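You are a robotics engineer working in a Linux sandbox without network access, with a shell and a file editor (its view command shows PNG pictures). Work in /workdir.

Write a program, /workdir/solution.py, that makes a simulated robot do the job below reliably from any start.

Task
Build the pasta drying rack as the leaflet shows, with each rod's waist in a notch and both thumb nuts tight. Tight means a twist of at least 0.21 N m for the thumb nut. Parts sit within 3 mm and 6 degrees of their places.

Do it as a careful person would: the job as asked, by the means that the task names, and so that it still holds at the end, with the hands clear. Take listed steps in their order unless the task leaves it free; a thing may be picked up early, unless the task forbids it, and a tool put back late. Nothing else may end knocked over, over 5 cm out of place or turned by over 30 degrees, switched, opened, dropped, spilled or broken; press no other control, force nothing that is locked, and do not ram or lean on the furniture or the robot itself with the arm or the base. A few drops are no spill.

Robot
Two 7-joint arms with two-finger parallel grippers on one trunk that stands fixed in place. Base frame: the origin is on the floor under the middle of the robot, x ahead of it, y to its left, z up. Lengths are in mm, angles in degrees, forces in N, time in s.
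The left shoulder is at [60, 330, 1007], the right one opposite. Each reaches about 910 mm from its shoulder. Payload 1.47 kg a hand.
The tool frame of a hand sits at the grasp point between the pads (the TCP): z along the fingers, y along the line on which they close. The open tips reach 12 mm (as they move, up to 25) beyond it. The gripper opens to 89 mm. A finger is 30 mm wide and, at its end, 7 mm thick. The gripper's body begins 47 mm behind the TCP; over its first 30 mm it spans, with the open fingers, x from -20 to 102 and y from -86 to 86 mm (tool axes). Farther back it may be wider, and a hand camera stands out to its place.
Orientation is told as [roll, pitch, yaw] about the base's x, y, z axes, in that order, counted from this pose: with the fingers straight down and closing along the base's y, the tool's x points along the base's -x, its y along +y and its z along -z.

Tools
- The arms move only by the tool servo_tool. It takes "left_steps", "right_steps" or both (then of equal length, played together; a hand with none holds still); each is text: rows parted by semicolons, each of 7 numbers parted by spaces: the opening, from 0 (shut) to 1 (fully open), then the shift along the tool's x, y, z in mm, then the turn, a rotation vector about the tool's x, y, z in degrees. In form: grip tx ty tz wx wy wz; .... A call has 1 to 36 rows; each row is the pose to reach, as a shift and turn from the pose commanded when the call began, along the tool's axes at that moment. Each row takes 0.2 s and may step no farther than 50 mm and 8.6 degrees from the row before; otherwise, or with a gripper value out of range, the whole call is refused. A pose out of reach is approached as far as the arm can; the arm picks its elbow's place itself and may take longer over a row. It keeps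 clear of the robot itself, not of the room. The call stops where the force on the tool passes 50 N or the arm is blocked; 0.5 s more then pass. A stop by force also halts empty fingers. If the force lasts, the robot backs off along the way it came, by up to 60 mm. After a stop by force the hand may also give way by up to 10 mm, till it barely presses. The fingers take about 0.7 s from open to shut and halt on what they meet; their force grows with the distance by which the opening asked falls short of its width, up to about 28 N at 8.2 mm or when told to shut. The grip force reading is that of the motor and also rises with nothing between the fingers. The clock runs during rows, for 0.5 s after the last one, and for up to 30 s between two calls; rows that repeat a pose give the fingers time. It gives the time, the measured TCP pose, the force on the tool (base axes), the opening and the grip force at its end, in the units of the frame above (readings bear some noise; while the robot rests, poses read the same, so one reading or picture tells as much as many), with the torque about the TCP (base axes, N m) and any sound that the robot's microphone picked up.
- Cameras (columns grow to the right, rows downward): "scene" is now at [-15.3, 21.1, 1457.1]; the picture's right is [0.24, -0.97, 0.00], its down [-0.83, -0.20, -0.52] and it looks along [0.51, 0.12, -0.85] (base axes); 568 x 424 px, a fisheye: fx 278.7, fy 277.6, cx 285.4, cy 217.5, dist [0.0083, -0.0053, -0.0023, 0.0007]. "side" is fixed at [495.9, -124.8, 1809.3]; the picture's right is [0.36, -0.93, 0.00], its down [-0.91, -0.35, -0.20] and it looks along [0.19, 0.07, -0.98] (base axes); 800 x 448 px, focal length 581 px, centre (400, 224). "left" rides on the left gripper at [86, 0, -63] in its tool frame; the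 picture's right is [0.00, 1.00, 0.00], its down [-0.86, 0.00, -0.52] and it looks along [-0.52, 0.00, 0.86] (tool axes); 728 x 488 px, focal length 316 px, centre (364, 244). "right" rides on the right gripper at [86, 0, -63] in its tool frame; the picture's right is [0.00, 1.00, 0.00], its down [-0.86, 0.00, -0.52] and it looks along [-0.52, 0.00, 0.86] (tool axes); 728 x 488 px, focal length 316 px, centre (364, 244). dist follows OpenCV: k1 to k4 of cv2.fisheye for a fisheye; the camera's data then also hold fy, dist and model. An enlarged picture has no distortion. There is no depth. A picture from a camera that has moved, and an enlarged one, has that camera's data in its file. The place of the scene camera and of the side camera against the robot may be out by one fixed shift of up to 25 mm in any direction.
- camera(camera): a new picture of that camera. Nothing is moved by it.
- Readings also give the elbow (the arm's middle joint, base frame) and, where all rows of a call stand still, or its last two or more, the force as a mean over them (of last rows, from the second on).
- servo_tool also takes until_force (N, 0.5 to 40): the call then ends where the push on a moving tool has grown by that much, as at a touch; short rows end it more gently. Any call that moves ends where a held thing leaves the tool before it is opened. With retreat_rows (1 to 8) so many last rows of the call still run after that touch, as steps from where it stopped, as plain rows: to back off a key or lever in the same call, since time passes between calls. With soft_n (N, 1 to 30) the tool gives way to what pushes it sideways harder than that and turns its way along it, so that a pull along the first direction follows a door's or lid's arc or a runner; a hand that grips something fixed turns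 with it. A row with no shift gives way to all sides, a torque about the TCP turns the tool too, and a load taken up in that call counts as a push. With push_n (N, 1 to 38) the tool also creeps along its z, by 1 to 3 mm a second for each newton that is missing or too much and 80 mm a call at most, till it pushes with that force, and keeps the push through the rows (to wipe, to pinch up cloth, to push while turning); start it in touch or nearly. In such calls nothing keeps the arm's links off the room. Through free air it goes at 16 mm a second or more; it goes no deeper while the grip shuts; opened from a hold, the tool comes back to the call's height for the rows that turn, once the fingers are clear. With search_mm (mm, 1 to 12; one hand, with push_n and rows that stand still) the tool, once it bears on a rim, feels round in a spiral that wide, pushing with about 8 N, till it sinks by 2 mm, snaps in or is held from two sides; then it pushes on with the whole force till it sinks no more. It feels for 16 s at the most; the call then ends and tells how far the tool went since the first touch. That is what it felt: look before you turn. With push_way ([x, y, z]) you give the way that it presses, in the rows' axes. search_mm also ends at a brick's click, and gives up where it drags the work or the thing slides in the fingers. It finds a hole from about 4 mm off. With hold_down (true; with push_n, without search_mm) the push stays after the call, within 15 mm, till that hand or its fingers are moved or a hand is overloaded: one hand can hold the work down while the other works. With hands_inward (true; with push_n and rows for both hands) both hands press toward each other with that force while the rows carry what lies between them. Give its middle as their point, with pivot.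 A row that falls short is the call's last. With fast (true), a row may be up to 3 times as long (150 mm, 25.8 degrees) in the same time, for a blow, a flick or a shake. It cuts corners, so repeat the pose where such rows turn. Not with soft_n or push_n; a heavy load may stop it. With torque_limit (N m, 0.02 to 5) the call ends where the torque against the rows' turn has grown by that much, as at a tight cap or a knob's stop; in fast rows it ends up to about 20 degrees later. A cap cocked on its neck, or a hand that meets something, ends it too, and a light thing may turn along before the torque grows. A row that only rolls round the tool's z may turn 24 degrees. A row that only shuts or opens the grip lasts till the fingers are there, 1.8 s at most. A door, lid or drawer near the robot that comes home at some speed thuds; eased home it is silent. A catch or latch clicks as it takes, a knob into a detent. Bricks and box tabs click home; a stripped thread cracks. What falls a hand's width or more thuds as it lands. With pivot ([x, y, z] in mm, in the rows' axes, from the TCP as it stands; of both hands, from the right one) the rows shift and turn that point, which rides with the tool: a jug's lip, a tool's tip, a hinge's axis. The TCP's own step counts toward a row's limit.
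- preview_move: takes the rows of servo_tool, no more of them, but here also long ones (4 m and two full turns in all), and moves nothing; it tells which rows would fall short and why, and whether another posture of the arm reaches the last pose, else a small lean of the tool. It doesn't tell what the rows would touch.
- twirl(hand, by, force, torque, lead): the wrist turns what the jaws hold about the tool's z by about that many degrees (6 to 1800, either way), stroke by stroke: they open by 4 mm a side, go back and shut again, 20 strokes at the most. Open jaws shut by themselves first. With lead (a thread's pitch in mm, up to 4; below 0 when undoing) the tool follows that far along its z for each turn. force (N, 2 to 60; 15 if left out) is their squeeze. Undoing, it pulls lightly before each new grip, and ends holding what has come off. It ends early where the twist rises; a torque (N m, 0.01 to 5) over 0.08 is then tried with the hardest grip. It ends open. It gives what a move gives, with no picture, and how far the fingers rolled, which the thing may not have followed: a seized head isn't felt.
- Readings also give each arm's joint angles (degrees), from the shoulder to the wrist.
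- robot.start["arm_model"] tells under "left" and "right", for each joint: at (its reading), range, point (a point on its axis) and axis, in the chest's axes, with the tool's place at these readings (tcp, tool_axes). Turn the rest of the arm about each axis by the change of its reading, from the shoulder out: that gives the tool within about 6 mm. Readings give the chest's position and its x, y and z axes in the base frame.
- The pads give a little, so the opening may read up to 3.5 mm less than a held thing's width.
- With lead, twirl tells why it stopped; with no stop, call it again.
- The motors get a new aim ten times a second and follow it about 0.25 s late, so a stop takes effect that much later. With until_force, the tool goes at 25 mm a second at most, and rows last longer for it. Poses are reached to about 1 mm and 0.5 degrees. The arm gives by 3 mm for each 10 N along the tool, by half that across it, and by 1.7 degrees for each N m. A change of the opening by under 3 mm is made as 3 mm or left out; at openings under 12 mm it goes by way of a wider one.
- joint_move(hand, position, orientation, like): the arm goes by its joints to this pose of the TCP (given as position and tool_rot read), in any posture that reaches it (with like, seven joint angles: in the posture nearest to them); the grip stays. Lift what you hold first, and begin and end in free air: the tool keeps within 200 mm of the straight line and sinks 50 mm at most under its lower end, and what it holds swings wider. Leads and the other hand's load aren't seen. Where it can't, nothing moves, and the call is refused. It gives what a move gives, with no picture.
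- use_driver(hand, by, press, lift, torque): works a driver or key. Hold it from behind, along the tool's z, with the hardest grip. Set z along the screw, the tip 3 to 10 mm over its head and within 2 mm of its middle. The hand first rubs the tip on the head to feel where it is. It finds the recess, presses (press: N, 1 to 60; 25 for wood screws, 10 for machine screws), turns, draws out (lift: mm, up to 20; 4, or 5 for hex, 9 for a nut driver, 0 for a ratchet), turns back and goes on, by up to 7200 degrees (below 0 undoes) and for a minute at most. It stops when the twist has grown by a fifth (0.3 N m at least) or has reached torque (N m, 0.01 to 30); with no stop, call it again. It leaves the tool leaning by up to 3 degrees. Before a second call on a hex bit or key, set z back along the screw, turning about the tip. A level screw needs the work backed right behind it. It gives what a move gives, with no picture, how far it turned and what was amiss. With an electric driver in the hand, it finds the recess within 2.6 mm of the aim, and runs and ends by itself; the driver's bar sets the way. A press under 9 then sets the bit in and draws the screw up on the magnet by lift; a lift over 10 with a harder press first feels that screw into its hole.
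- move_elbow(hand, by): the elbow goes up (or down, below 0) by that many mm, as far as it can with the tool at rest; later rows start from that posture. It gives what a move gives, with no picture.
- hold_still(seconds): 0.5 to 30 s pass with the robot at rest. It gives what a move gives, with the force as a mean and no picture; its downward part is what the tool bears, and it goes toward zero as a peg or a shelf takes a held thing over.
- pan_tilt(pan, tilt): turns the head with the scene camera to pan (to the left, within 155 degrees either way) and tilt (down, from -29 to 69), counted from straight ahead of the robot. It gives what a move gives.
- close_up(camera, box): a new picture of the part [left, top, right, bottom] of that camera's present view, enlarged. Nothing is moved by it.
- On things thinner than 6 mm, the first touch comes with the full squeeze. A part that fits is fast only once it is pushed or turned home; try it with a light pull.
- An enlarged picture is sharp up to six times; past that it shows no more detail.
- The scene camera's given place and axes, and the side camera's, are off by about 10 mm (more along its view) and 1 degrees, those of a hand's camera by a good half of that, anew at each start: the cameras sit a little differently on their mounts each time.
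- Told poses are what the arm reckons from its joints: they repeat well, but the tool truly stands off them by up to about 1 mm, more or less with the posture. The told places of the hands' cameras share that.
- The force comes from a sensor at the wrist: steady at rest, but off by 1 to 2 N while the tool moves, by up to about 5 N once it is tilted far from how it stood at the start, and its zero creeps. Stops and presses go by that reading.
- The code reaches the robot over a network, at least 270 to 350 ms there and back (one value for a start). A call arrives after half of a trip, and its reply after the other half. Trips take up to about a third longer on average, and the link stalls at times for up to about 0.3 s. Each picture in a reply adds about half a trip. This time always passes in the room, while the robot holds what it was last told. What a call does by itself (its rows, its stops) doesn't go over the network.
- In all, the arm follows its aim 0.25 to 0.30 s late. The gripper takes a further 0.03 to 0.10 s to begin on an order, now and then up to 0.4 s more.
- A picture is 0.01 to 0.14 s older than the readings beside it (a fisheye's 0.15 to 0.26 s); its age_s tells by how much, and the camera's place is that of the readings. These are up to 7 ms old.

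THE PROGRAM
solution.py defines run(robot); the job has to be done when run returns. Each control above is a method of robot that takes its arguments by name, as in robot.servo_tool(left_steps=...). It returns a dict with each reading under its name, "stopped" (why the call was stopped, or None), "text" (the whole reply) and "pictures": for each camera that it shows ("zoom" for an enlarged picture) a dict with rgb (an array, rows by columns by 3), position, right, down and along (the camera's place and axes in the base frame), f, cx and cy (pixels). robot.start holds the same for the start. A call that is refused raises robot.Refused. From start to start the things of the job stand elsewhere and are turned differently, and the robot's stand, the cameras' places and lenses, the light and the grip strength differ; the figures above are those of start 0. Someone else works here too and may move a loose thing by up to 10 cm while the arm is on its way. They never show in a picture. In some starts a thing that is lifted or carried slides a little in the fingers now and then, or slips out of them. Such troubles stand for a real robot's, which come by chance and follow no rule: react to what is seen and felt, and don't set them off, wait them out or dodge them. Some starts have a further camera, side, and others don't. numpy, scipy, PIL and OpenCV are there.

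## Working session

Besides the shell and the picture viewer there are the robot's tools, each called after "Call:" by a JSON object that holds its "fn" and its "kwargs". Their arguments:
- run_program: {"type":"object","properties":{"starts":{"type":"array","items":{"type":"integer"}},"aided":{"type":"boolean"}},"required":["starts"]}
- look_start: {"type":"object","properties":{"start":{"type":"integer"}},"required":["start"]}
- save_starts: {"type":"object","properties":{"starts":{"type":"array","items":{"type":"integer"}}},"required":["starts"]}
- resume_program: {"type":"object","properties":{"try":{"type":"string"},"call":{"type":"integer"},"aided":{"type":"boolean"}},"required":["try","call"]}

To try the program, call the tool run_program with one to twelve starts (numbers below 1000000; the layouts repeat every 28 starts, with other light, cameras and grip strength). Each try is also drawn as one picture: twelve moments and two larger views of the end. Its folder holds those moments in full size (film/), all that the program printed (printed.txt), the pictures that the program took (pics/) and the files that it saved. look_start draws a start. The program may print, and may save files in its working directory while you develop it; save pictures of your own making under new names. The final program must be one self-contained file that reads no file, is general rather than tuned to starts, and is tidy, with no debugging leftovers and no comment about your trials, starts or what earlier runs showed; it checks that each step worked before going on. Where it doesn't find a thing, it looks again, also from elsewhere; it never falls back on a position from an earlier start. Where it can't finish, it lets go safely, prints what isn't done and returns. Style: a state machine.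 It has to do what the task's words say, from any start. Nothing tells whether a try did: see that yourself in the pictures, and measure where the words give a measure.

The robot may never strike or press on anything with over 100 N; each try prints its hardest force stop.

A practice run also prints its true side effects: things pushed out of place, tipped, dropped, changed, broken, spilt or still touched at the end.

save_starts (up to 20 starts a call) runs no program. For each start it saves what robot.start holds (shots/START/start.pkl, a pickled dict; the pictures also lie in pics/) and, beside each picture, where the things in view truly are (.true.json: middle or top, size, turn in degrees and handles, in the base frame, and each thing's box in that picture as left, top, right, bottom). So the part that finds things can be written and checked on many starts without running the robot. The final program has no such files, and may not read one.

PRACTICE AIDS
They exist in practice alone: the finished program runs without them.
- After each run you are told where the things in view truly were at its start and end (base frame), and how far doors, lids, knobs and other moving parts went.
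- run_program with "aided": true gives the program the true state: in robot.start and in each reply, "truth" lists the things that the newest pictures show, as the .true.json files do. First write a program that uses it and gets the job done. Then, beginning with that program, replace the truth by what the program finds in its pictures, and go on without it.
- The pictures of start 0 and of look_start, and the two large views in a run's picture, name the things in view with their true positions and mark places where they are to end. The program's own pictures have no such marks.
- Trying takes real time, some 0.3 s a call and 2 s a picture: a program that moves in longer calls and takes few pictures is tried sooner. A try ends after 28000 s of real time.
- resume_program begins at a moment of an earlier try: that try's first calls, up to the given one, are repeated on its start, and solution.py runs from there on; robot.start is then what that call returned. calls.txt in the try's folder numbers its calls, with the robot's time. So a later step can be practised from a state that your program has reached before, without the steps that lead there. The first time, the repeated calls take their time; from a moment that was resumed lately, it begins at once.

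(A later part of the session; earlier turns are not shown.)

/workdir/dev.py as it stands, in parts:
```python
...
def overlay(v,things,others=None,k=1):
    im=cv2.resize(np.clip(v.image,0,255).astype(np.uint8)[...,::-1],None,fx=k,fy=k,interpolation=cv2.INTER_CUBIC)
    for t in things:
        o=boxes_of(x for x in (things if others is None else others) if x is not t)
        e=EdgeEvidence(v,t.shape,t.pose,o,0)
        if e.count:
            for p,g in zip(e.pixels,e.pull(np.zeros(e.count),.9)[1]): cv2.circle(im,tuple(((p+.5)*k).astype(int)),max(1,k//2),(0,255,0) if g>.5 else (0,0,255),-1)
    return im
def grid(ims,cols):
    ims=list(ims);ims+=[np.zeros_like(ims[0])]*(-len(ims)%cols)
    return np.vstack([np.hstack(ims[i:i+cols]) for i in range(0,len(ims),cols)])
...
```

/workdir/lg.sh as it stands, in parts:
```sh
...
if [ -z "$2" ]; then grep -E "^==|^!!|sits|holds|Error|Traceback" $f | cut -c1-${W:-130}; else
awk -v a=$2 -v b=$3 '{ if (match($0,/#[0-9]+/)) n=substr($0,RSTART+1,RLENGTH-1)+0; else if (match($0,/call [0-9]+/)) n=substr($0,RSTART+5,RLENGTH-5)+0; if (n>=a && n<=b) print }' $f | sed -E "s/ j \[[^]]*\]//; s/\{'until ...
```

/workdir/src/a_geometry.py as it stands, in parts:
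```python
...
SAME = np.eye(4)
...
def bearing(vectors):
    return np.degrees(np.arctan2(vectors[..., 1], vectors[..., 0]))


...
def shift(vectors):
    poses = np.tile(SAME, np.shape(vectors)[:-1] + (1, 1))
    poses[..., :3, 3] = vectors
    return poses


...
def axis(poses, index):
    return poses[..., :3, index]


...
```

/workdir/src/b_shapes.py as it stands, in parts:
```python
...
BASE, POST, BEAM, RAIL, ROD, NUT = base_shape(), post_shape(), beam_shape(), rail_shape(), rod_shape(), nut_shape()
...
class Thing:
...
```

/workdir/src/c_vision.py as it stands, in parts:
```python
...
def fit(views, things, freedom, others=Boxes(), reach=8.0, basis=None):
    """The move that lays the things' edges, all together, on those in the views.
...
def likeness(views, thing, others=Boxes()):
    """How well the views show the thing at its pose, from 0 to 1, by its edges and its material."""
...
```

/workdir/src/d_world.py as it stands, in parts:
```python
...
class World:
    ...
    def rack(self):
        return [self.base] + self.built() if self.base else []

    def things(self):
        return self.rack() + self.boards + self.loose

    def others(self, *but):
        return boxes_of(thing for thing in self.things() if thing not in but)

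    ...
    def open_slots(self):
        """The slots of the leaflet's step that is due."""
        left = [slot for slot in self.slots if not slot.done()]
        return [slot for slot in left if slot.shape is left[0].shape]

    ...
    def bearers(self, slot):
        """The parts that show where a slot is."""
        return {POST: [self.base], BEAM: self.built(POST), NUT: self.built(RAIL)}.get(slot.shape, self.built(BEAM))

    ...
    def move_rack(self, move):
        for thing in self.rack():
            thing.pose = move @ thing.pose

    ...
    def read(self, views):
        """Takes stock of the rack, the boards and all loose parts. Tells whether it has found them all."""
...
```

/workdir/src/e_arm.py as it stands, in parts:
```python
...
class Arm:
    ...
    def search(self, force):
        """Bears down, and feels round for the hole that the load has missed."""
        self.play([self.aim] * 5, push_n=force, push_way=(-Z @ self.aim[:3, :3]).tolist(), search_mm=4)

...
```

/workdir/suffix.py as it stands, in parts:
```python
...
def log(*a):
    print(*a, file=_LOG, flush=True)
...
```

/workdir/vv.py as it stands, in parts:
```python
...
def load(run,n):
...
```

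View /workdir/runs/031_start40/film.png

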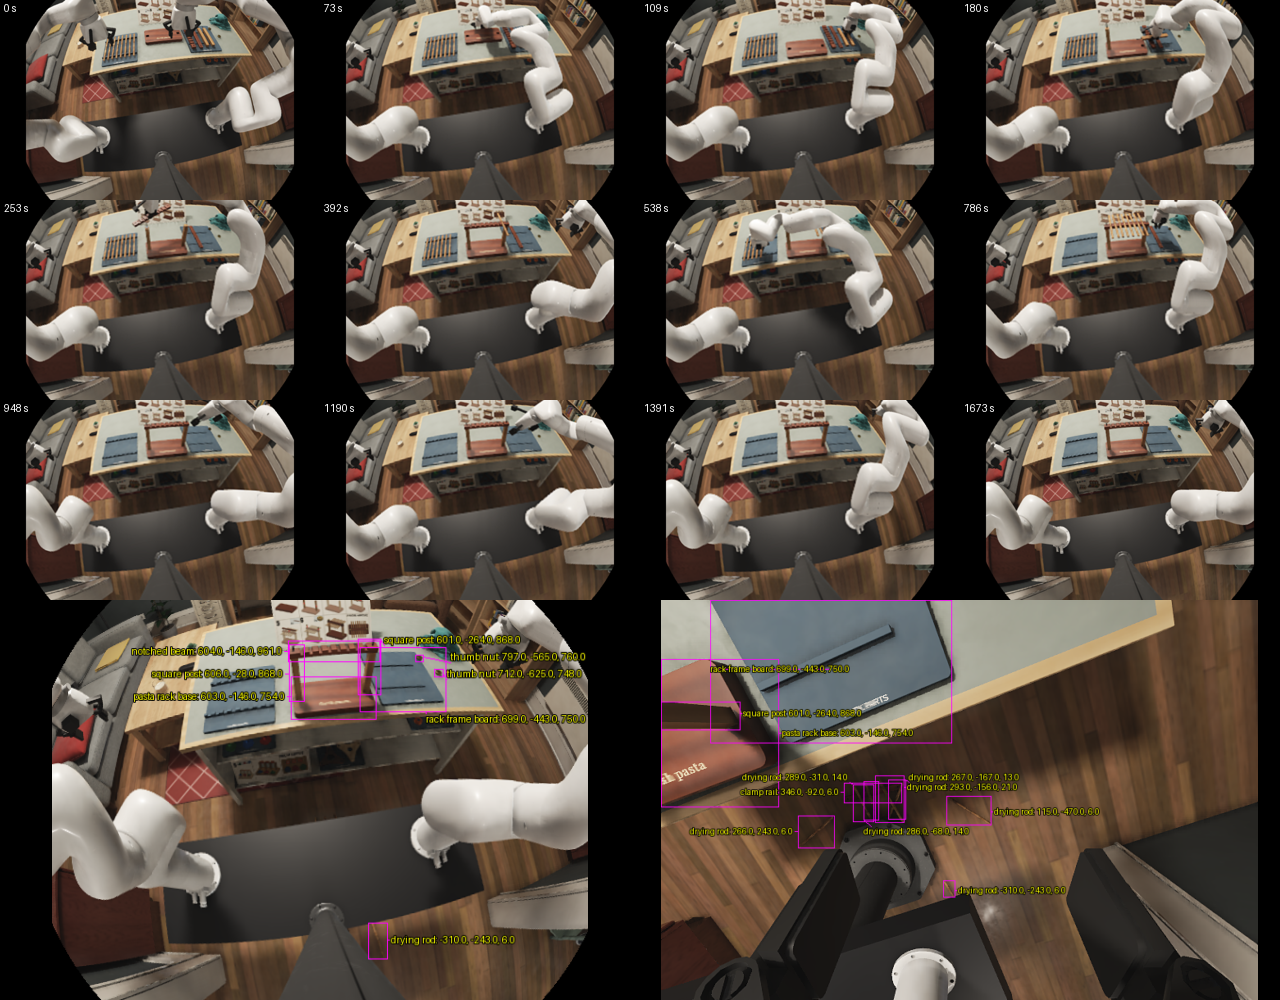

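```bash
cd /workdir; sed -n 428,470p runs/031_start29/log.txt | sed -E "s/ j \[[^]]*\]//" | cut -c1-200 | grep -v picture; grep -n "rod 8" runs/031_start29/log.txt | cut -c1-150
```

```text
    relocate rod [ 0.1 -0.3 -0.9] [715.4 229.5 768.9] x[ 0.998 -0.065  0.005] z[-0.005  0.     1.   ] like 0.92
  #392 servo l n3  [660.5, 233.7, 819.4] [-0.1, 10.3, 175.9] F [0.1, -0.6, 0.1] w 23.1 t632   
    relocate rod [-0.1  0.1 -0.2] [715.3 229.6 768.7] x[ 0.998 -0.064  0.006] z[-0.006  0.     1.   ] like 0.91
  #395 servo l n2  [661.8, 232.5, 815.4] [-0.1, 10.4, 176.5] F [0.5, -0.6, 0.1] w 23.1 t635   
  #396 servo l n2  [661.6, 233.6, 815.3] [-0.1, 10.4, 176.5] F [0.4, -0.7, -0.2] w 23.5 t636   
  #397 servo l n2  [661.6, 233.6, 815.3] [-0.1, 10.4, 176.5] F [0.5, -0.6, -0.2] w 23.5 t637   
  #398 servo l n7 {'until_force': 4} [666.0, 232.7, 789.7] [-0.1, 10.4, 176.5] F [0.3, -0.6, -0.4] w 23.1 t640   
  #399 servo l n2  [665.8, 232.7, 789.8] [-0.1, 10.4, 176.1] F [0.3, -0.5, 0.1] w 11.7 t641   
  #400 servo l n4  [665.7, 233.0, 820.1] [-0.1, 10.4, 176.0] F [0.8, -0.7, -0.3] w 11.7 t643   
== insert call 400 real 764 
  #402 servo l n15  [563.8, -8.3, 1054.6] [0.0, 9.6, -178.6] F [0.7, -0.8, 0.1] w 0.0 t647 stopped in row 14 (left hand): the held thing left the tool; the commanded pose is now the measured one  
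!! SETBACK the rod slipped out of the fingers
== recover call 402 real 770 
  #403 servo l n2  [563.8, -8.1, 1054.7] [0.1, 9.6, -178.6] F [0.5, -0.7, -0.1] w 5.9 t648   
  #404 servo l n7  [551.5, -8.8, 1123.9] [0.1, 9.6, -178.6] F [0.8, -0.8, -0.3] w 5.9 t651   
== survey call 404 real 774 
  #406 servo l n10  [579.4, 305.2, 996.4] [0.1, 31.1, -180.0] F [0.3, -0.6, -0.3] w 5.9 t654   
  #407 servo l n2  [579.5, 305.1, 996.3] [0.1, 31.0, -180.0] F [0.3, -0.6, -0.2] w 88.9 t656   
  #411 servo l n8  [639.5, 64.8, 1116.4] [0.0, 31.0, 180.0] F [0.7, -0.5, 0.1] w 88.9 t660   
  #415 servo l n15  [420.0, 540.0, 1060.4] [0.1, 15.1, -159.8] F [0.5, -0.8, 0.1] w 88.9 t667   
  #416 move_ r n1  [419.7, -540.0, 1060.2] [-0.1, 15.2, 160.1] F [0.2, 1.4, 0.4] w 88.9 t668   
  #418 servo r n7  [571.7, -622.5, 1001.0] [0.0, 31.0, 180.0] F [-0.1, 2.1, -0.1] w 88.9 t671   
  #422 servo r n7  [631.8, -402.9, 1001.1] [0.0, 31.0, 179.9] F [-0.1, 1.8, -0.3] w 88.9 t675   
  #426 servo r n9  [571.5, -182.7, 1061.3] [0.0, 31.0, 179.9] F [-0.2, 1.9, -0.1] w 88.9 t680   
    sits rod 4 True [ 0.2 -0.4  0.5] 179.2
    holds rod 4 True like 0.86
    sits rod 3 True [0.8 0.2 0.4] 179.2
    holds rod 3 True like 0.87
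    sits rod 2 True [-0.1  0.4 -3.9] 178.8
    holds rod 2 True like 0.67
    sits rod 1 True [0.8 0.1 0.2] 177.8
    holds rod 1 True like 0.84
     base [605.  -99.2 755.2] x[-0.034  0.999 -0.   ] z[-0.  0.  1.] like 0.85
     rod board [717.5 213.9 746. ] x[ 0.998 -0.055 -0.   ] z[0. 0. 1.] like 0.90
     frame board [ 694.8 -396.2  746. ] x[ 0.999 -0.037  0.   ] z[0. 0. 1.] like 0.92
     rail [ 696.2 -350.   767. ] x[ 0.999 -0.037  0.   ] z[-0. -0.  1.] like 0.95
616:== pick call 560 real 1130 right rod -> rod 8 g14
643:    sits rod 8 True [-0.3  0.1 -3.2] 179.9
648:    sits rod 8 True [ 0.6  0.8 -2.4] 179.1
649:    holds rod 8 True like 0.86
671:    sits rod 8 True [0.5 0.9 0.1] 179.6
672:    holds rod 8 True like 0.83
867:    sits rod 8 True [-0.4  0.7 -0.4] 179.1
868:    holds rod 8 True like 0.87
```

```bash
cd /workdir; sed -n '470,480p;616,740p;850,890p' runs/031_start29/log.txt | sed -E "s/ j \[[^]]*\]//; s/\{'until_force': ([0-9.]+)\}/uf\1/; s/ +/ /g; s/, /,/g" | cut -c1-170 | grep -v "holds rod"
```

```text
 rail [ 696.2 -350. 767. ] x[ 0.999 -0.037 0. ] z[-0. -0. 1.] like 0.95
 rod [721.5 290.9 770. ] x[ 0.998 -0.056 -0. ] z[ 0. -0. 1.] like 0.93
 rod [723.4 321.8 770.4] x[ 0.998 -0.055 -0. ] z[ 0. -0. 1.] like 0.93
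 rod [720.3 260. 770.3] x[ 0.998 -0.055 0. ] z[-0. 0. 1.] like 0.92
 rod [632.1 74.5 747.3] x[ 0.99 -0.143 0. ] z[-0. 0. 1.] like 0.86
 nut [ 579.8 -512.8 762.1] x[1. 0. 0.] z[-0. 0. 1.] like 0.94
 nut [ 739.6 -573.2 751. ] x[1. 0. 0.] z[-0. 0. 1.] like 0.91
== choose call 428 real 819 
== pick call 428 real 819 left rod -> rod 5 g3
 #430 servo r n11 [419.8,-540.7,1060.9] [-0.1,14.9,160.2] F [0.0,1.6,0.6] w 88.9 t700 
 #432 servo l n12 [657.9,263.1,863.1] [0.1,10.1,177.0] F [0.4,-0.5,-0.1] w 88.9 t704 
== pick call 560 real 1130 right rod -> rod 8 g14
 #562 servo r n5 [599.5,-611.0,842.3] [0.0,20.0,120.2] F [0.2,1.1,0.7] w 22.4 t903 
 #563 servo r n2 [599.7,-610.9,842.1] [0.0,20.0,120.2] F [0.3,1.3,0.7] w 22.4 t904 
 #565 picture right
 relocate rod [ 0.2 0. -0.3] [ 640.3 -679.4 746.4] x[ 0.503 -0.864 -0.001] z[ 0.001 -0.001 1. ] like 0.87
 #566 servo r n3 [608.3,-624.7,799.9] [0.0,20.0,120.2] F [0.2,1.1,0.7] w 22.4 t908 
 #568 picture right
 relocate rod [-0.1 -0. -0.2] [ 640.2 -679.5 746.2] x[ 0.503 -0.864 -0.002] z[ 0.001 -0.002 1. ] like 0.84
 #569 servo r n2 [609.2,-625.4,795.6] [0.0,20.0,120.2] F [0.4,1.3,1.1] w 22.4 t911 
 #570 servo r n2 [609.1,-625.4,795.5] [0.0,20.0,120.2] F [0.4,1.0,0.9] w 22.4 t912 
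 #571 servo r n7 uf4 [613.7,-633.6,771.5] [0.0,20.0,120.2] F [0.1,1.1,0.7] w 22.4 t915 
 #572 servo r n2 [613.6,-633.6,771.2] [0.0,20.0,120.2] F [0.2,1.0,0.7] w 11.7 t916 
 #573 servo r n4 [613.6,-633.5,800.9] [0.0,20.0,120.2] F [-0.1,1.0,0.4] w 11.7 t918 
== insert call 573 real 1148 
 #575 servo r n24 [530.9,-50.3,1050.6] [-0.1,19.8,-178.2] F [0.0,1.3,0.8] w 11.7 t924 
 #577 picture right
 rack [('base',[0.4,0.6,0.1]),('post',[-0.1,0.7,0.2]),('post',[0.6,0.7,0.2]),('beam',[0.3,0.6,0.2])] like [0.92] base [605.6 -99.1 755.3] 92.13 tips [array([600.8,18.3,99
 #579 servo r n3 [549.9,-7.4,1014.5] [-0.1,19.5,-177.6] F [0.0,1.3,0.6] w 11.7 t928 
 #581 picture right
 hold change [-0.1 0.2 0.3] [ 0. -0.1 0.2] like 0.77 1.04 0.91
 #582 servo r n2 [549.8,-7.1,1010.4] [-0.1,19.5,-178.1] F [-0.2,1.7,0.5] w 11.7 t932 
 #583 servo r n2 [549.9,-7.0,1010.6] [-0.1,19.5,-178.2] F [-0.2,1.6,0.7] w 11.7 t933 
 #584 servo r n2 [548.8,-7.0,1010.6] [-0.1,19.5,-178.1] F [0.0,1.7,0.4] w 11.7 t934 
 #585 servo r n2 [548.9,-7.0,1010.5] [-0.1,19.5,-177.7] F [0.1,1.5,0.6] w 11.7 t935 
 #586 servo r n6 uf2.5 [549.6,-6.7,988.9] [-0.1,19.7,-177.7] F [-0.4,1.4,2.5] w 11.7 t937 
 #588 picture right
 hold change [-0.4 -0.3 0.3] [-0. -0.1 -0.2] like 0.76 1.04 0.95
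 sits rod 8 True [-0.3 0.1 -3.2] 179.9
== release call 588 real 1183 
 #589 servo r n2 [549.5,-6.4,987.6] [-0.1,19.6,-177.7] F [-0.1,1.4,0.7] w 18.7 t941 
 #590 servo r n7 [526.1,-7.4,1053.7] [-0.1,19.6,-177.7] F [0.0,1.5,0.7] w 18.7 t943 
 #592 picture right
 sits rod 8 True [ 0.6 0.8 -2.4] 179.1
== choose call 592 real 1192 
== inspect call 592 real 1192 
 #594 servo r n5 [528.3,-104.3,1146.5] [-0.2,19.6,-177.7] F [0.0,1.3,0.6] w 18.7 t948 
 #596 picture right
 #598 servo r n4 [628.7,-164.0,1123.9] [-0.1,19.6,-177.7] F [-0.4,1.6,0.8] w 18.7 t952 
 #600 picture right
 rack [('base',[-0.1,-0.0,-0.6]),('post',[-0.0,0.3,-0.7]),('post',[-0.2,0.1,-0.7]),('beam',[-0.2,0.1,-0.7])] like [0.89] base [605.4 -99.1 754.7] 92.21 tips [array([600.8
 sits rod 1 True [ 0.8 -0.5 0.1] 178.0
 sits rod 2 True [ 0.1 -0.8 0.4] 179.2
 sits rod 3 True [ 0.9 -0. 0.7] 179.6
 sits rod 4 True [0.4 0. 0.5] 178.1
 sits rod 5 True [ 0.4 -0.4 0.5] 179.5
 sits rod 6 True [ 0.5 0.5 -0.3] 178.3
 sits rod 7 True [ 0.5 0.6 -0.2] 178.0
 sits rod 8 True [0.5 0.9 0.1] 179.6
== choose call 600 real 1201 
== pick call 600 real 1201 right rail -> rail g3
 #602 servo r n10 [704.5,-350.5,866.0] [0.3,9.8,177.9] F [-0.1,1.0,0.8] w 18.7 t958 
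 #603 servo r n2 [704.5,-350.5,866.1] [0.3,9.8,177.9] F [0.0,1.1,0.7] w 39.6 t959 
 #604 servo r n2 [704.1,-350.3,865.1] [0.3,9.8,177.9] F [-0.2,1.1,0.9] w 39.6 t960 
 #606 picture right
 relocate rail [-0.5 -0. -0.3] [ 695.7 -350. 766.7] x[ 0.999 -0.037 -0.001] z[ 0.001 -0. 1. ] like 0.98
 #607 servo r n3 [712.1,-351.2,820.2] [-0.2,10.3,177.8] F [-0.4,0.9,0.8] w 39.6 t964 
 #609 picture right
 relocate rail [ 0.2 -0.2 -0.1] [ 695.9 -350.2 766.6] x[ 0.999 -0.037 -0.003] z[ 0.003 -0. 1. ] like 0.96
 #610 servo r n2 [713.6,-350.9,816.7] [-0.2,9.8,177.8] F [-0.2,1.0,1.0] w 39.6 t967 
 #611 servo r n2 [713.4,-350.8,816.6] [-0.2,9.8,177.8] F [-0.3,0.8,0.9] w 39.6 t968 
 #612 servo r n7 uf4 [717.8,-351.1,791.1] [-0.2,9.8,177.8] F [0.1,1.1,1.0] w 39.6 t970 
 #613 servo r n2 [717.7,-351.1,791.1] [-0.2,9.8,177.8] F [-0.2,0.8,1.3] w 26.0 t972 
 #614 servo r n4 [717.6,-351.2,821.4] [-0.2,9.8,177.8] F [0.2,1.1,0.2] w 26.0 t974 
== insert call 614 real 1221 
 #616 servo r n24 [669.4,-305.5,1026.9] [0.2,9.7,-87.9] F [-0.1,0.3,0.6] w 26.0 t980 
 #618 picture right
 #620 servo r n6 [562.9,-309.9,1027.3] [-0.1,9.7,-87.9] F [-0.4,0.3,0.5] w 26.0 t984 
 #622 picture right
 #624 servo r n10 [659.1,-69.5,1028.0] [-0.1,9.8,-87.8] F [-0.2,0.2,0.7] w 26.0 t989 
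 #626 picture right
 #628 servo r n11 [659.2,-41.3,1063.8] [31.1,0.0,-57.1] F [-0.5,1.0,-0.3] w 26.0 t995 
 #630 picture right
 rack [('base',[0.2,-0.5,1.2]),('post',[-0.1,-1.0,0.9]),('post',[-0.5,-1.3,0.9]),('beam',[0.3,-0.5,1.2])] like [0.8] base [605.7 -99.7 755.9] 92.16 tips [array([600.7,17.
 #632 servo r n12 [603.9,-78.1,1032.9] [-0.1,9.8,-87.7] F [-0.3,0.3,0.7] w 26.0 t1001 
 #634 picture right
 hold change [-0. -0.1 -0.8] [ 0. -0.9 0.1] like 0.89 0.84 0.84
 #635 servo r n2 [604.2,-78.3,1029.4] [-0.1,9.3,-87.7] F [-0.3,0.4,0.7] w 26.0 t1004 
 #636 servo r n2 [604.1,-78.2,1029.4] [-0.1,9.3,-87.7] F [-0.4,0.3,0.8] w 26.0 t1006 
 #637 servo r n2 [604.2,-78.2,1029.4] [-0.1,9.3,-87.7] F [-0.4,0.6,0.8] w 26.0 t1007 
 #638 servo r n8 uf5 [604.7,-77.8,1002.4] [0.0,9.5,-88.0] F [-0.7,0.3,5.4] w 26.0 t1010 
 #640 picture right
 hold change [ 0. -0. 0.3] [ 0. -0.1 0. ] like 0.82 0.77 0.77
 sits rail True [ 0.8 0.7 -1. ] 0.4
== release call 640 real 1287 
 #641 servo r n2 [605.0,-77.6,1002.4] [0.0,9.4,-87.9] F [-0.5,0.2,1.2] w 42.0 t1014 
 #642 servo r n7 [604.1,-88.4,1068.2] [0.0,8.9,-87.9] F [-0.4,0.4,1.2] w 42.0 t1016 
 #644 picture right
 sits rail True [-0.2 0.6 -1.1] 0.2
 holds rail True like 0.90
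== choose call 644 real 1296 
== examine call 644 real 1296 
 #646 servo r n19 [586.4,-605.9,837.3] [-0.1,9.0,-88.0] F [-0.2,0.6,0.9] w 42.0 t1023 
 #648 picture right
 #650 servo r n3 [584.1,-537.5,827.4] [0.0,8.9,-88.0] F [-0.1,0.4,1.0] w 42.0 t1027 
 #652 picture right
 examined [-0. 0.2 1.5] 0.0 [ 579.8 -512.6 763.7] x[1. 0. 0.] z[-0. 0. 1.] like 0.91 tilt 0 []
== choose call 652 real 1311 
== examine call 652 real 1311 
 #654 servo r n7 [724.2,-651.8,842.9] [15.0,0.2,-109.5] F [0.0,1.3,0.8] w 42.0 t1034 
 #656 picture right
 #658 servo r n7 [676.7,-606.6,801.9] [0.4,8.9,-87.9] F [-0.1,0.6,1.1] w 42.0 t1039 
 #660 picture right
 examined [-0.7 0. 1. ] 0.0 [ 738.9 -573.2 752. ] x[ 1. -0. -0.] z[0. 0. 1.] like 0.92 tilt 0 []
== choose call 660 real 1325 
== pick call 660 real 1325 right nut -> right nut g0
 #662 servo r n16 [579.8,-512.2,857.8] [-0.1,0.2,179.9] F [-0.1,0.7,1.1] w 42.0 t1047 
 #663 servo r n2 [579.9,-512.3,857.7] [-0.1,0.2,180.0] F [-0.1,0.4,1.3] w 39.2 t1049 
 #664 servo r n2 [579.9,-512.3,857.8] [-0.1,0.2,180.0] F [-0.2,0.5,1.1] w 39.2 t1050 
 #666 picture right
 relocate nut [ 0.5 -0.2 0.1] [ 580.2 -512.8 763.8] x[ 1. -0. -0.] z[0. 0.001 1. ] like 0.92
 #667 servo r n3 [580.0,-513.3,812.3] [-0.1,-0.2,180.0] F [-0.3,0.6,1.2] w 39.2 t1053 
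 #669 picture right
 relocate nut [ 0. 0. -0.] [ 580.3 -512.8 763.8] x[ 1. -0. -0.001] z[0.001 0.001 1. ] like 0.90
 #670 servo r n2 [580.2,-513.2,808.5] [-0.1,-0.1,180.0] F [-0.5,0.8,1.2] w 39.2 t1057 
 #671 servo r n2 [580.1,-513.2,808.6] [-0.1,-0.1,180.0] F [-0.5,0.8,1.5] w 39.2 t1058 
 #672 servo r n2 [580.1,-513.2,808.6] [-0.1,-0.1,180.0] F [-0.4,0.8,1.3] w 39.2 t1059 
 #785 servo r n4 [532.6,-11.1,1148.5] [0.0,0.1,-152.3] F [0.1,0.6,0.9] w 39.2 t1526 
 #787 picture right
 rack [('base',[0.4,0.9,-0.9]),('post',[-0.0,0.5,-0.7]),('post',[0.4,0.2,-0.7]),('beam',[0.4,0.2,-0.7])] like [0.86] base [606.3 -99. 756.4] 91.9 tips [array([601.3,18.4,
 sits rod 1 True [-0.1 0.8 -0.1] 179.5
 sits rod 2 True [-0.2 0.6 -0. ] 179.4
 sits rod 3 True [0.3 0.6 0.4] 179.5
 sits rod 4 True [0.2 0.7 0. ] 179.6
 sits rod 5 True [-0.1 0.7 0. ] 179.6
 sits rod 6 True [-0.4 0.4 0.3] 179.3
 sits rod 7 True [ 0.1 0.6 -0.3] 179.3
 sits rod 8 True [-0.4 0.7 -0.4] 179.1
 sits rail True [-0. -0. -0.6] 0.4
 holds rail True like 0.87
 sits right nut True [ 0.5 -0.6 -0.9] 1.4
 holds right nut True like 0.89
 sits left nut True [ 0.1 0.1 -1.4] 3.3
 holds left nut True like 0.93
== choose call 787 real 2216 
== finish call 787 real 2216 
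 #789 servo r n15 [419.5,-540.1,1059.9] [0.0,14.9,159.8] F [0.3,1.3,0.5] w 39.2 t1533 
```

```bash
cd /workdir; python3 - <<'E'
from vv import *
ims=[]
for n in (783,787):
    v,W,a,d=load('031_start29',n);ims.append(cv2.imdecode(d['pic']['rgb'],1))
    for s in W.slots[3:11]:
        t=Thing(ROD,s.thing.pose);o=W.others(s.thing)
        t.pose=fit([v],[t],(3,3,1,.1,.1,8),o,8)@t.pose;print(n,s,'yaw %.1f'%bearing(axis(t.pose,0)),'%.2f'%likeness([v],t,o),end=' | ')
    print()
cv2.imwrite('v/o.png',np.hstack(ims))
E
```

```text
783 rod 1 yaw 2.1 0.91 | 783 rod 2 yaw 1.5 0.91 | 783 rod 3 yaw 1.7 0.90 | 783 rod 4 yaw 2.3 0.91 | 783 rod 5 yaw 1.7 0.91 | 783 rod 6 yaw 2.4 0.90 | 783 rod 7 yaw 2.3 0.88 | 783 rod 8 yaw 2.7 0.87 | 
787 rod 1 yaw 2.2 0.85 | 787 rod 2 yaw 1.9 0.86 | 787 rod 3 yaw 1.9 0.88 | 787 rod 4 yaw 2.6 0.87 | 787 rod 5 yaw 2.0 0.88 | 787 rod 6 yaw 3.0 0.87 | 787 rod 7 yaw 3.2 0.85 | 787 rod 8 yaw 2.8 0.88 | 
```

View /workdir/v/o.png

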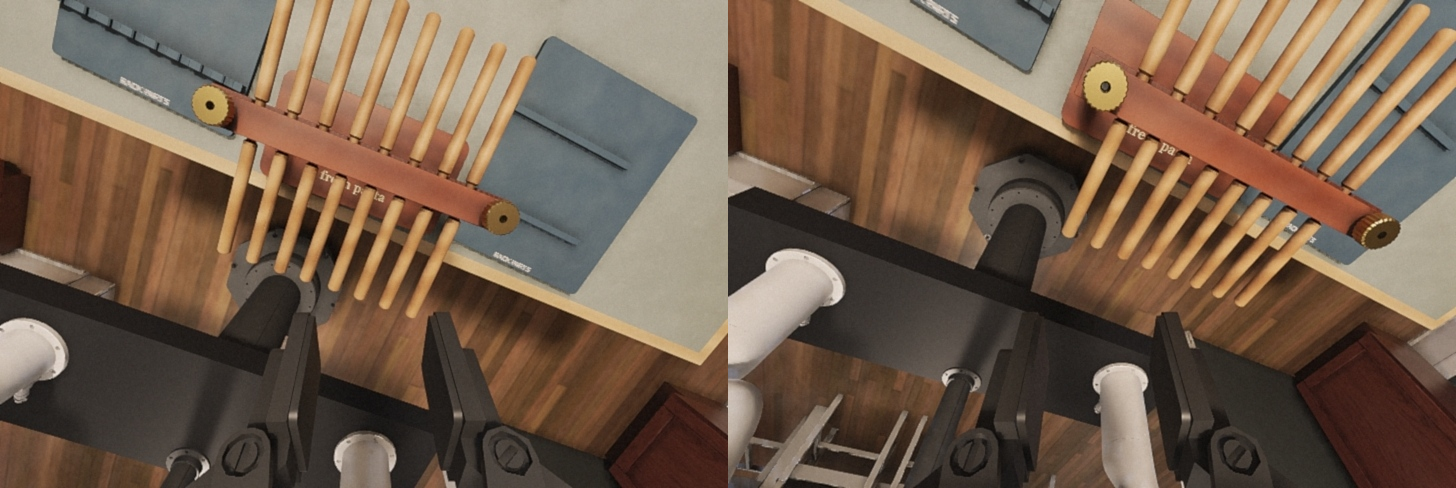

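```bash
cd /workdir; for r in 031_start29 031_start37 031_start40; do echo $r; grep -B2 -A0 "SETBACK the rod slipped" runs/$r/log.txt | grep "w 0.0\|held thing" | sed -E "s/ j \[[^]]*\]//" | cut -c1-130; grep -E "^     rod \[|^== survey" runs/$r/log.txt | cut -c1-62 | awk '/survey/{printf "\n%s %s: ",$2,$4;next}{gsub(/ +/," ");sub(/z\[.*/,"");printf "%s;",$0}' | cut -c1-420 | head -6; echo; done
```

```text
031_start29
  #280 servo l n5  [662.7, 197.2, 819.1] [-10.5, 19.6, 173.3] F [0.6, -0.4, 0.2] w 0.0 t451 stopped in row 5 (left hand): the held
  #357 servo l n5  [664.7, 228.1, 818.5] [-10.6, 19.8, 173.3] F [0.3, -0.6, 0.0] w 0.0 t570 stopped in row 5 (left hand): the held
  #402 servo l n15  [563.8, -8.3, 1054.6] [0.0, 9.6, -178.6] F [0.7, -0.8, 0.1] w 0.0 t647 stopped in row 14 (left hand): the held

survey 2:  rod [723.6 322.1 769.2] x[ 0.998 -0.055 -0. ] ; rod [720. 260.1 769.8] x[ 0.998 -0.055 -0. ] ; rod [721.7 291.1 769.6] x[ 0.998 -0.055 -0. ] ; rod [717.9 229.2 770.1] x[ 0.998 -0.056 -0. ] ; rod [714.7 167.4 770.4] x[ 0.999 -0.054 0. ] ; rod [713.2 136.5 770.3] x[ 0.999 -0.053 0. ] ; rod [716.3 198.3 770.1] x[ 0.999 -0.055 0. ] ; rod [711.4 105.6 770.2] x[ 0.999 -0.055 0. ] ;
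survey 282:  rod [721.5 291.4 769.7] x[ 0.998 -0.056 -0. ] ; rod [723.3 322.3 769.7] x[ 0.998 -0.055 -0. ] ; rod [719.6 260.4 769.9] x[ 0.998 -0.055 0. ] ; rod [718. 229.5 770.1] x[ 0.999 -0.055 0. ] ; rod [714.2 198.5 770.1] x[ 0.998 -0.061 0. ] ;
survey 359:  rod [721.3 291.3 770.3] x[ 0.998 -0.055 -0. ] ; rod [715.3 229.8 769.8] x[ 0.998 -0.063 0. ] ; rod [719.8 260.4 769.7] x[ 0.999 -0.054 0. ] ; rod [723. 322.2 770.4] x[ 0.999 -0.054 -0. ] ;
survey 404:  rod [721.5 290.9 770. ] x[ 0.998 -0.056 -0. ] ; rod [723.4 321.8 770.4] x[ 0.998 -0.055 -0. ] ; rod [720.3 260. 770.3] x[ 0.998 -0.055 0. ] ; rod [632.1 74.5 747.3] x[ 0.99 -0.143 0. ] ;

031_start37
  #308 servo l n5  [665.8, 277.9, 820.6] [-0.1, 10.7, 172.5] F [-0.4, -0.8, 0.0] w 0.0 t509 stopped in row 5 (left hand): the held

survey 2:  rod [699.1 148.6 769.1] x[ 0.992 -0.127 0. ] ; rod [714.9 271.5 769.9] x[ 0.992 -0.126 0. ] ; rod [719. 302.3 769.5] x[ 0.992 -0.126 0. ] ; rod [710.7 240.9 770.3] x[ 0.992 -0.127 0. ] ; rod [702.9 179.3 769.2] x[ 0.992 -0.127 0. ] ; rod [706.7 210.1 770. ] x[ 0.992 -0.128 -0. ] ; rod [723. 333. 769.6] x[ 0.992 -0.125 0. ] ; rod [726.9 363.8 769.3] x[ 0.992 -0.126 0. ] ;
survey 310:  rod [719.5 302.3 769.8] x[ 0.992 -0.127 -0. ] ; rod [715.3 271.7 769.2] x[ 0.991 -0.13 -0. ] ; rod [723.4 333. 769.9] x[ 0.992 -0.127 -0. ] ; rod [727.6 363.9 768.8] x[ 0.992 -0.125 0. ] ;

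031_start40
  #206 servo r n4  [631.3, 109.6, 818.7] [0.3, 20.1, 176.8] F [-0.3, 0.1, -0.5] w 0.0 t362 stopped in row 4 (right hand): the held

survey 2:  rod [692.8 229.4 769.7] x[ 0.998 -0.058 -0. ] ; rod [694.7 260.3 769.6] x[ 0.998 -0.058 0. ] ; rod [685.5 105.5 769.6] x[ 0.998 -0.059 0. ] ; rod [696.7 291.4 769.2] x[ 0.998 -0.058 0. ] ; rod [683.6 74.5 769.7] x[ 0.998 -0.058 0. ] ; rod [690.9 198.4 769.3] x[ 0.998 -0.059 0. ] ; rod [689. 167.4 769.4] x[ 0.998 -0.059 0. ] ; rod [687.2 136.5 769.5] x[ 0.998 -0.059 0. ] ;
survey 208:  rod [696.8 291.2 769.4] x[ 0.998 -0.058 0. ] ; rod [689.2 167.2 769. ] x[ 0.998 -0.058 0. ] ; rod [687.5 136.3 769.1] x[ 0.998 -0.059 -0. ] ; rod [683.7 105.1 769.2] x[ 0.998 -0.057 -0. ] ; rod [691. 198.2 768.8] x[ 0.998 -0.058 0. ] ; rod [692.9 229.2 768.7] x[ 0.998 -0.058 0. ] ; rod [694.7 260.3 768.5] x[ 0.998 -0.059 0. ] ;
survey 500:  rod [ 566.4 -246.7 983.4] x[ 0.015 -0.997 0.076] ; rod [ 564.2 -404.7 974.1] x[ 0.008 -0.999 0.049] ;
survey 554: 
survey 607: 
```

```bash
cd /workdir; grep -E "^== (pick|set_down|examine)" runs/031_start29/log.txt | sed -n '9,20p' | cut -c1-130; sed -n '/== pick call 5[12]/,/== pick call 560/p' runs/031_start29/log.txt | sed -E "s/ j \[[^]]*\]//; s/\{'until_force': ([0-9.]+)\}/uf\1/; s/ +/ /g; s/, /,/g" | cut -c1-140 | grep -v picture | head -40
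```

```text
== pick call 344 real 663 left rod -> rod 5 g12
== pick call 383 real 728 left rod -> rod 5 g4
== pick call 428 real 819 left rod -> rod 5 g3
== pick call 462 real 912 left rod -> rod 6 g4
== pick call 493 real 981 left rod -> rod 7 g3
== pick call 526 real 1055 right rod -> [ 640. -680.  746.] x[-0.5    0.866  0.   ] z[0. 0. 1.] g35
== set_down call 543 real 1091 
== examine call 552 real 1122 
== pick call 560 real 1130 right rod -> rod 8 g14
== pick call 600 real 1201 right rail -> rail g3
== examine call 644 real 1296 
== examine call 652 real 1311 
== pick call 526 real 1055 right rod -> [ 640. -680. 746.] x[-0.5 0.866 0. ] z[0. 0. 1.] g35
 #528 servo l n16 [419.8,540.5,1058.4] [0.1,15.1,-159.9] F [0.7,-0.9,-0.1] w 18.7 t846 
 #529 joint l n1 [419.5,540.0,1059.6] [0.2,14.9,-160.1] F [0.7,-0.7,-0.1] w 18.7 t848 
 #530 move_ r n1 [420.1,-540.0,1060.5] [-0.1,14.9,160.2] F [-0.1,1.3,0.7] w 88.9 t850 
 #532 servo r n22 [504.3,92.3,842.1] [0.3,19.9,171.7] F [0.0,1.4,0.4] w 88.9 t856 
 #533 servo r n2 [504.3,92.1,842.4] [0.2,19.9,171.7] F [0.0,1.3,0.4] w 22.9 t858 
 #534 servo r n2 [504.4,93.2,842.5] [0.2,19.9,171.7] F [-0.1,1.2,0.7] w 22.9 t860 
 relocate rod [ 0.6 0.3 -0.1] [632.7 74.8 747.2] x[ 0.99 -0.142 -0.001] z[ 0.001 -0. 1. ] like 0.86
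 #537 servo r n3 [520.0,90.7,800.7] [-0.3,19.9,172.0] F [-0.2,1.3,0.4] w 22.9 t863 
 relocate rod [-0. -0.1 -0.3] [632.6 74.7 746.9] x[ 0.989 -0.146 -0.002] z[ 0.002 -0. 1. ] like 0.81
 #540 servo r n2 [521.6,91.0,796.3] [-0.3,19.9,171.5] F [-0.2,1.3,0.3] w 22.9 t866 
 #541 servo r n7 uf4 [531.0,89.8,771.9] [-0.3,19.9,171.5] F [-0.2,1.5,0.9] w 22.9 t868 
 #542 servo r n2 [531.0,89.9,772.2] [-0.3,19.9,171.5] F [0.1,1.3,0.7] w 11.7 t870 
 #543 servo r n5 [530.5,90.0,802.2] [-0.3,19.9,171.5] F [0.0,1.1,0.4] w 11.7 t872 
== set_down call 543 real 1091 
 #544 move_ r n1 [530.2,90.8,802.3] [-0.3,19.9,171.6] F [-0.1,1.0,0.5] w 11.7 t874 
 #546 servo r n33 [588.4,-591.7,803.3] [0.0,20.5,119.8] F [0.3,1.2,0.8] w 11.7 t883 
 hold change [-0. -0.1 -0.6] [-0. 0.2 -0. ] like 0.82 1.02 1.01
 #549 servo r n2 [588.7,-591.0,784.0] [0.0,19.8,120.2] F [0.1,0.9,0.8] w 11.7 t887 
 #550 servo r n5 uf3 [588.7,-590.6,771.9] [0.0,19.9,120.3] F [0.2,1.3,0.9] w 11.7 t889 stopped in row 5 (right hand): the force on the tool 
 #551 servo r n2 [588.7,-590.7,771.9] [0.0,19.8,120.2] F [0.1,0.8,1.0] w 22.4 t890 
 #552 servo r n7 [576.8,-569.7,837.8] [0.0,19.9,120.3] F [0.1,0.9,0.8] w 22.4 t892 
== examine call 552 real 1122 
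 #554 servo r n3 [601.1,-617.7,808.2] [0.0,19.8,120.3] F [0.1,1.3,1.1] w 22.4 t894 
 #558 servo r n6 [658.1,-585.6,793.3] [0.0,19.8,120.2] F [0.2,1.0,0.8] w 22.4 t899 
 locate rod [-0.4 -0.1 0.7] [ 640.1 -679.4 746.7] x[ 0.502 -0.865 -0. ] z[ 0. -0. 1.] like 0.83
== choose call 560 real 1130 
== pick call 560 real 1130 right rod -> rod 8 g14
```

```bash
cd /workdir; cat > t41.py <<'E'
from vv import *
import re,collections
R=collections.defaultdict(list)
for run in sys.argv[1:]:
    L=open(f'runs/{run}/log.txt').read().split('\n');state=None;first=False
    for j,l in enumerate(L):
        if l.startswith('=='): state=l.split()[1];first=True
        m=re.search(r'#(\d+) picture',l)
        if m and state=='insert' and first and 'hold change' in L[j+1]:
            first=False;v,W,a,d=load(run,int(m.group(1)))
            sl=W.open_slots()[0];out=[]
            for mv in (SAME,shift((20,12,0))):
                W.move_rack(mv)
                out.append([round(likeness([v],t,W.others(t)),2) for t in W.bearers(sl)])
            R[str(sl).split()[-1] if sl.shape is not ROD else 'rod'].append(out)
for k,v in R.items():
    print(k,len(v));print('  true ',sorted(max(o[0]) for o in v)[:14]);print('  moved',sorted(max(o[1]) for o in v)[-8:])
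E
python3 t41.py $(cd runs; ls -d 031_* 028_*)
```

```text
post 24
  true  [0.0, 0.0, 0.0, 0.0, 0.0, 0.0, 0.0, 0.33, 0.48, 0.58, 0.66, 0.67, 0.82, 0.83]
  moved [0.1, 0.11, 0.11, 0.11, 0.12, 0.12, 0.15, 0.18]
beam 12
  true  [0.0, 0.0, 0.0, 0.0, 0.0, 0.0, 0.0, 0.0, 0.0, 0.0, 0.0, 0.0]
  moved [0.19, 0.19, 0.2, 0.2, 0.22, 0.35, 0.4, 0.82]
rod 96
  true  [0.62, 0.63, 0.67, 0.71, 0.72, 0.72, 0.72, 0.75, 0.76, 0.76, 0.76, 0.76, 0.77, 0.77]
  moved [0.2, 0.21, 0.22, 0.22, 0.23, 0.23, 0.27, 0.28]
rail 11
  true  [0.0, 0.0, 0.0, 0.0, 0.0, 0.0, 0.0, 0.0, 0.0, 0.71, 0.77]
  moved [0.04, 0.04, 0.07, 0.08, 0.11, 0.12, 0.13, 0.14]
nut 21
  true  [0.33, 0.66, 0.67, 0.68, 0.69, 0.77, 0.78, 0.81, 0.83, 0.83, 0.83, 0.83, 0.84, 0.86]
  moved [0.18, 0.18, 0.19, 0.23, 0.23, 0.24, 0.31, 0.33]
```

```bash
cd /workdir; cat > t42.py <<'E'
from vv import *
import re,collections
R=collections.defaultdict(list);ims=[]
for run in sys.argv[1:]:
    L=open(f'runs/{run}/log.txt').read().split('\n');state=None;first=False
    for j,l in enumerate(L):
        if l.startswith('=='): state=l.split()[1];first=True
        m=re.search(r'#(\d+) picture',l)
        if m and state=='insert' and first and 'hold change' in L[j+1]:
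            first=False;v,W,a,d=load(run,int(m.group(1)))
            sl=W.open_slots()[0];out=[]
            if sl.shape is ROD: continue
            if (sl.shape is POST and likeness([v],W.base,W.others(W.base))<.4 and len(ims)<2) or (len(ims)==2 and sl.shape is BEAM) or (len(ims)==3 and sl.shape is RAIL): ims.append(overlay(v,W.things()))
            for mv in (SAME,shift((20,12,0))):
                W.move_rack(mv)
                out.append([round(likeness([v],t,W.others(t)),2) for t in W.rack()])
            R[str(sl).split()[-1]].append(out)
for k,v in R.items():
    print(k,len(v));print('  true ',sorted(max(o[0]) for o in v)[:14]);print('  moved',sorted(max(o[1]) for o in v)[-8:])
cv2.imwrite('v/o.png',cv2.resize(grid(ims,2),None,fx=.8,fy=.8))
E
python3 t42.py $(cd runs; ls -d 031_* 028_*)
```

```text
post 24
  true  [0.0, 0.0, 0.0, 0.0, 0.0, 0.0, 0.0, 0.33, 0.48, 0.58, 0.66, 0.67, 0.82, 0.83]
  moved [0.15, 0.25, 0.47, 0.55, 0.57, 0.59, 0.64, 0.84]
beam 12
  true  [0.86, 0.9, 0.91, 0.92, 0.92, 0.94, 0.94, 0.96, 0.96, 0.97, 0.98, 0.98]
  moved [0.2, 0.2, 0.2, 0.22, 0.28, 0.35, 0.4, 0.82]
rail 11
  true  [0.78, 0.82, 0.83, 0.84, 0.84, 0.85, 0.86, 0.87, 0.88, 0.89, 0.97]
  moved [0.11, 0.12, 0.13, 0.14, 0.14, 0.19, 0.22, 0.4]
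nut 21
  true  [0.77, 0.81, 0.83, 0.84, 0.86, 0.86, 0.86, 0.87, 0.87, 0.88, 0.88, 0.88, 0.89, 0.89]
  moved [0.43, 0.45, 0.45, 0.46, 0.48, 0.49, 0.49, 0.5]
```

View /workdir/v/o.png

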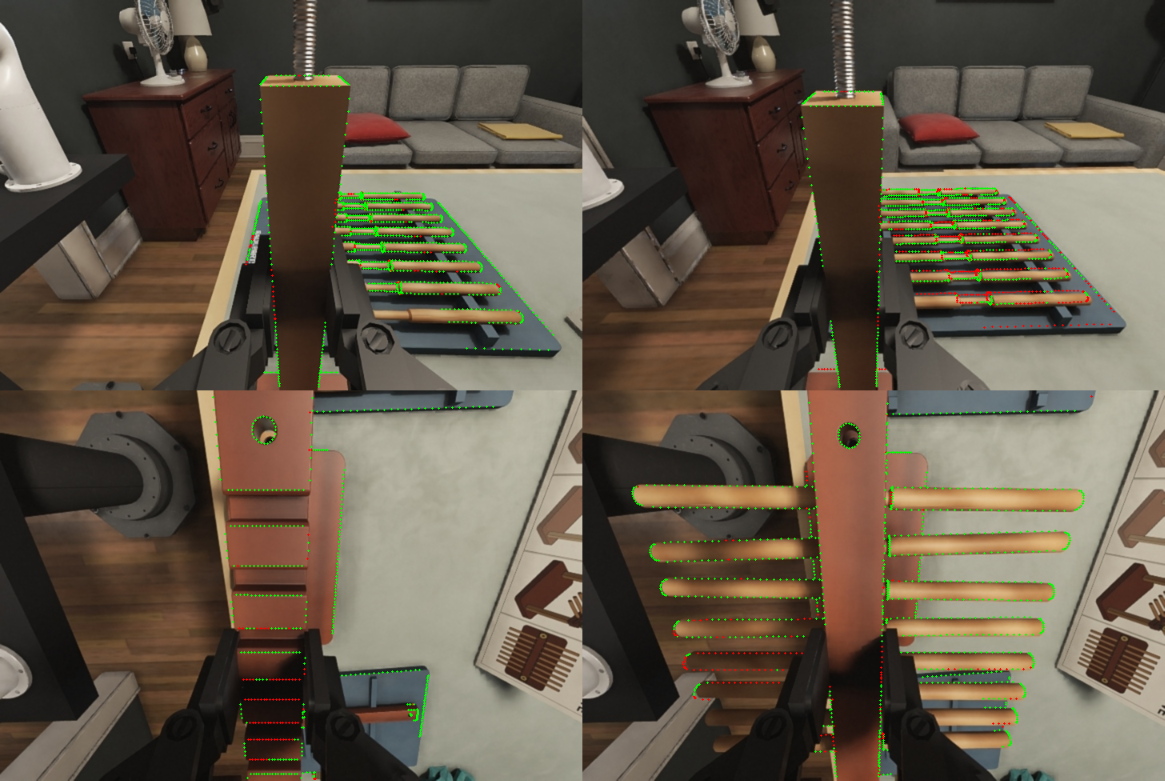

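```bash
cd /workdir; cat > t43.py <<'E'
import re,sys,glob,collections,numpy as np
R=collections.defaultdict(list)
for f in glob.glob('runs/0[23][481]_*/log.txt'):
    L=open(f).read().split('\n');state=None;prev=None
    for j,l in enumerate(L):
        if l.startswith('=='):
            state=l.split()[1]
            if state=='pick': kind=l.split()[7]
        m=re.search(r"servo . n\d+ (\{.*?\})? *(\[.*?\]) (\[.*?\]) F (\[.*?\]).* t\d+ (.*)",l)
        if m:
            F=np.array(eval(m.group(4)))
            if state=='insert' and m.group(1) and 'until' in m.group(1) and kind!='nut':
                s=[x for x in L[j:j+5] if 'sits' in x]
                R[kind].append(('S' if 'stopped' in m.group(5) else '-',round(float((F-prev)[2]),1),s[0].split('[')[1].split(']')[0].split()[-1] if s else 'search'))
            prev=F
for k,v in R.items(): print(k,len(v),'stopped',sum(x[0]=='S' for x in v),'not:',sorted(x[1:] for x in v if x[0]=='-')[:14],'searches',sum(x[2]=='search' for x in v))
E
python3 t43.py
```

```text
post 32 stopped 31 not: [(4.7, '-1.4')] searches 0
beam 16 stopped 13 not: [(4.3, '-0.2'), (4.4, '-0.7'), (4.8, '-0.6')] searches 0
rod 130 stopped 120 not: [(0.9, '-2.7'), (0.9, '-3.'), (1.1, '-3.6'), (1.2, '-3.'), (1.6, '-3.'), (1.8, '-2.4'), (1.8, '-2.8'), (1.9, '-3.2'), (2.0, '-3.9'), (2.2, '-2.4')] searches 0
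rail 22 stopped 9 not: [(3.0, '-1.3'), (3.3, '-1.2'), (3.9, '0.3'), (4.0, '-0.9'), (4.0, '0.3'), (4.3, '-0.6'), (4.3, '-0.6'), (4.4, '-0.3'), (4.4, '0.5'), (4.5, '0.4'), (4.6, '-1.'), (4.6, '-1.4'), (4.7, '-1.1')] searches 3
```

```bash
cd /workdir; grep -c "push_n" runs/0[23][481]_*/log.txt | grep -v ":0"; grep -h -B3 -A5 "push_n" runs/031_*/log.txt runs/028_*/log.txt | sed -E "s/ j \[[^]]*\]//; s/\{'until_force': ([0-9.]+)\}/uf\1/; s/ +/ /g; s/, /,/g" | cut -c1-200 | head -50
```

```text
runs/024_start52/log.txt:3
```

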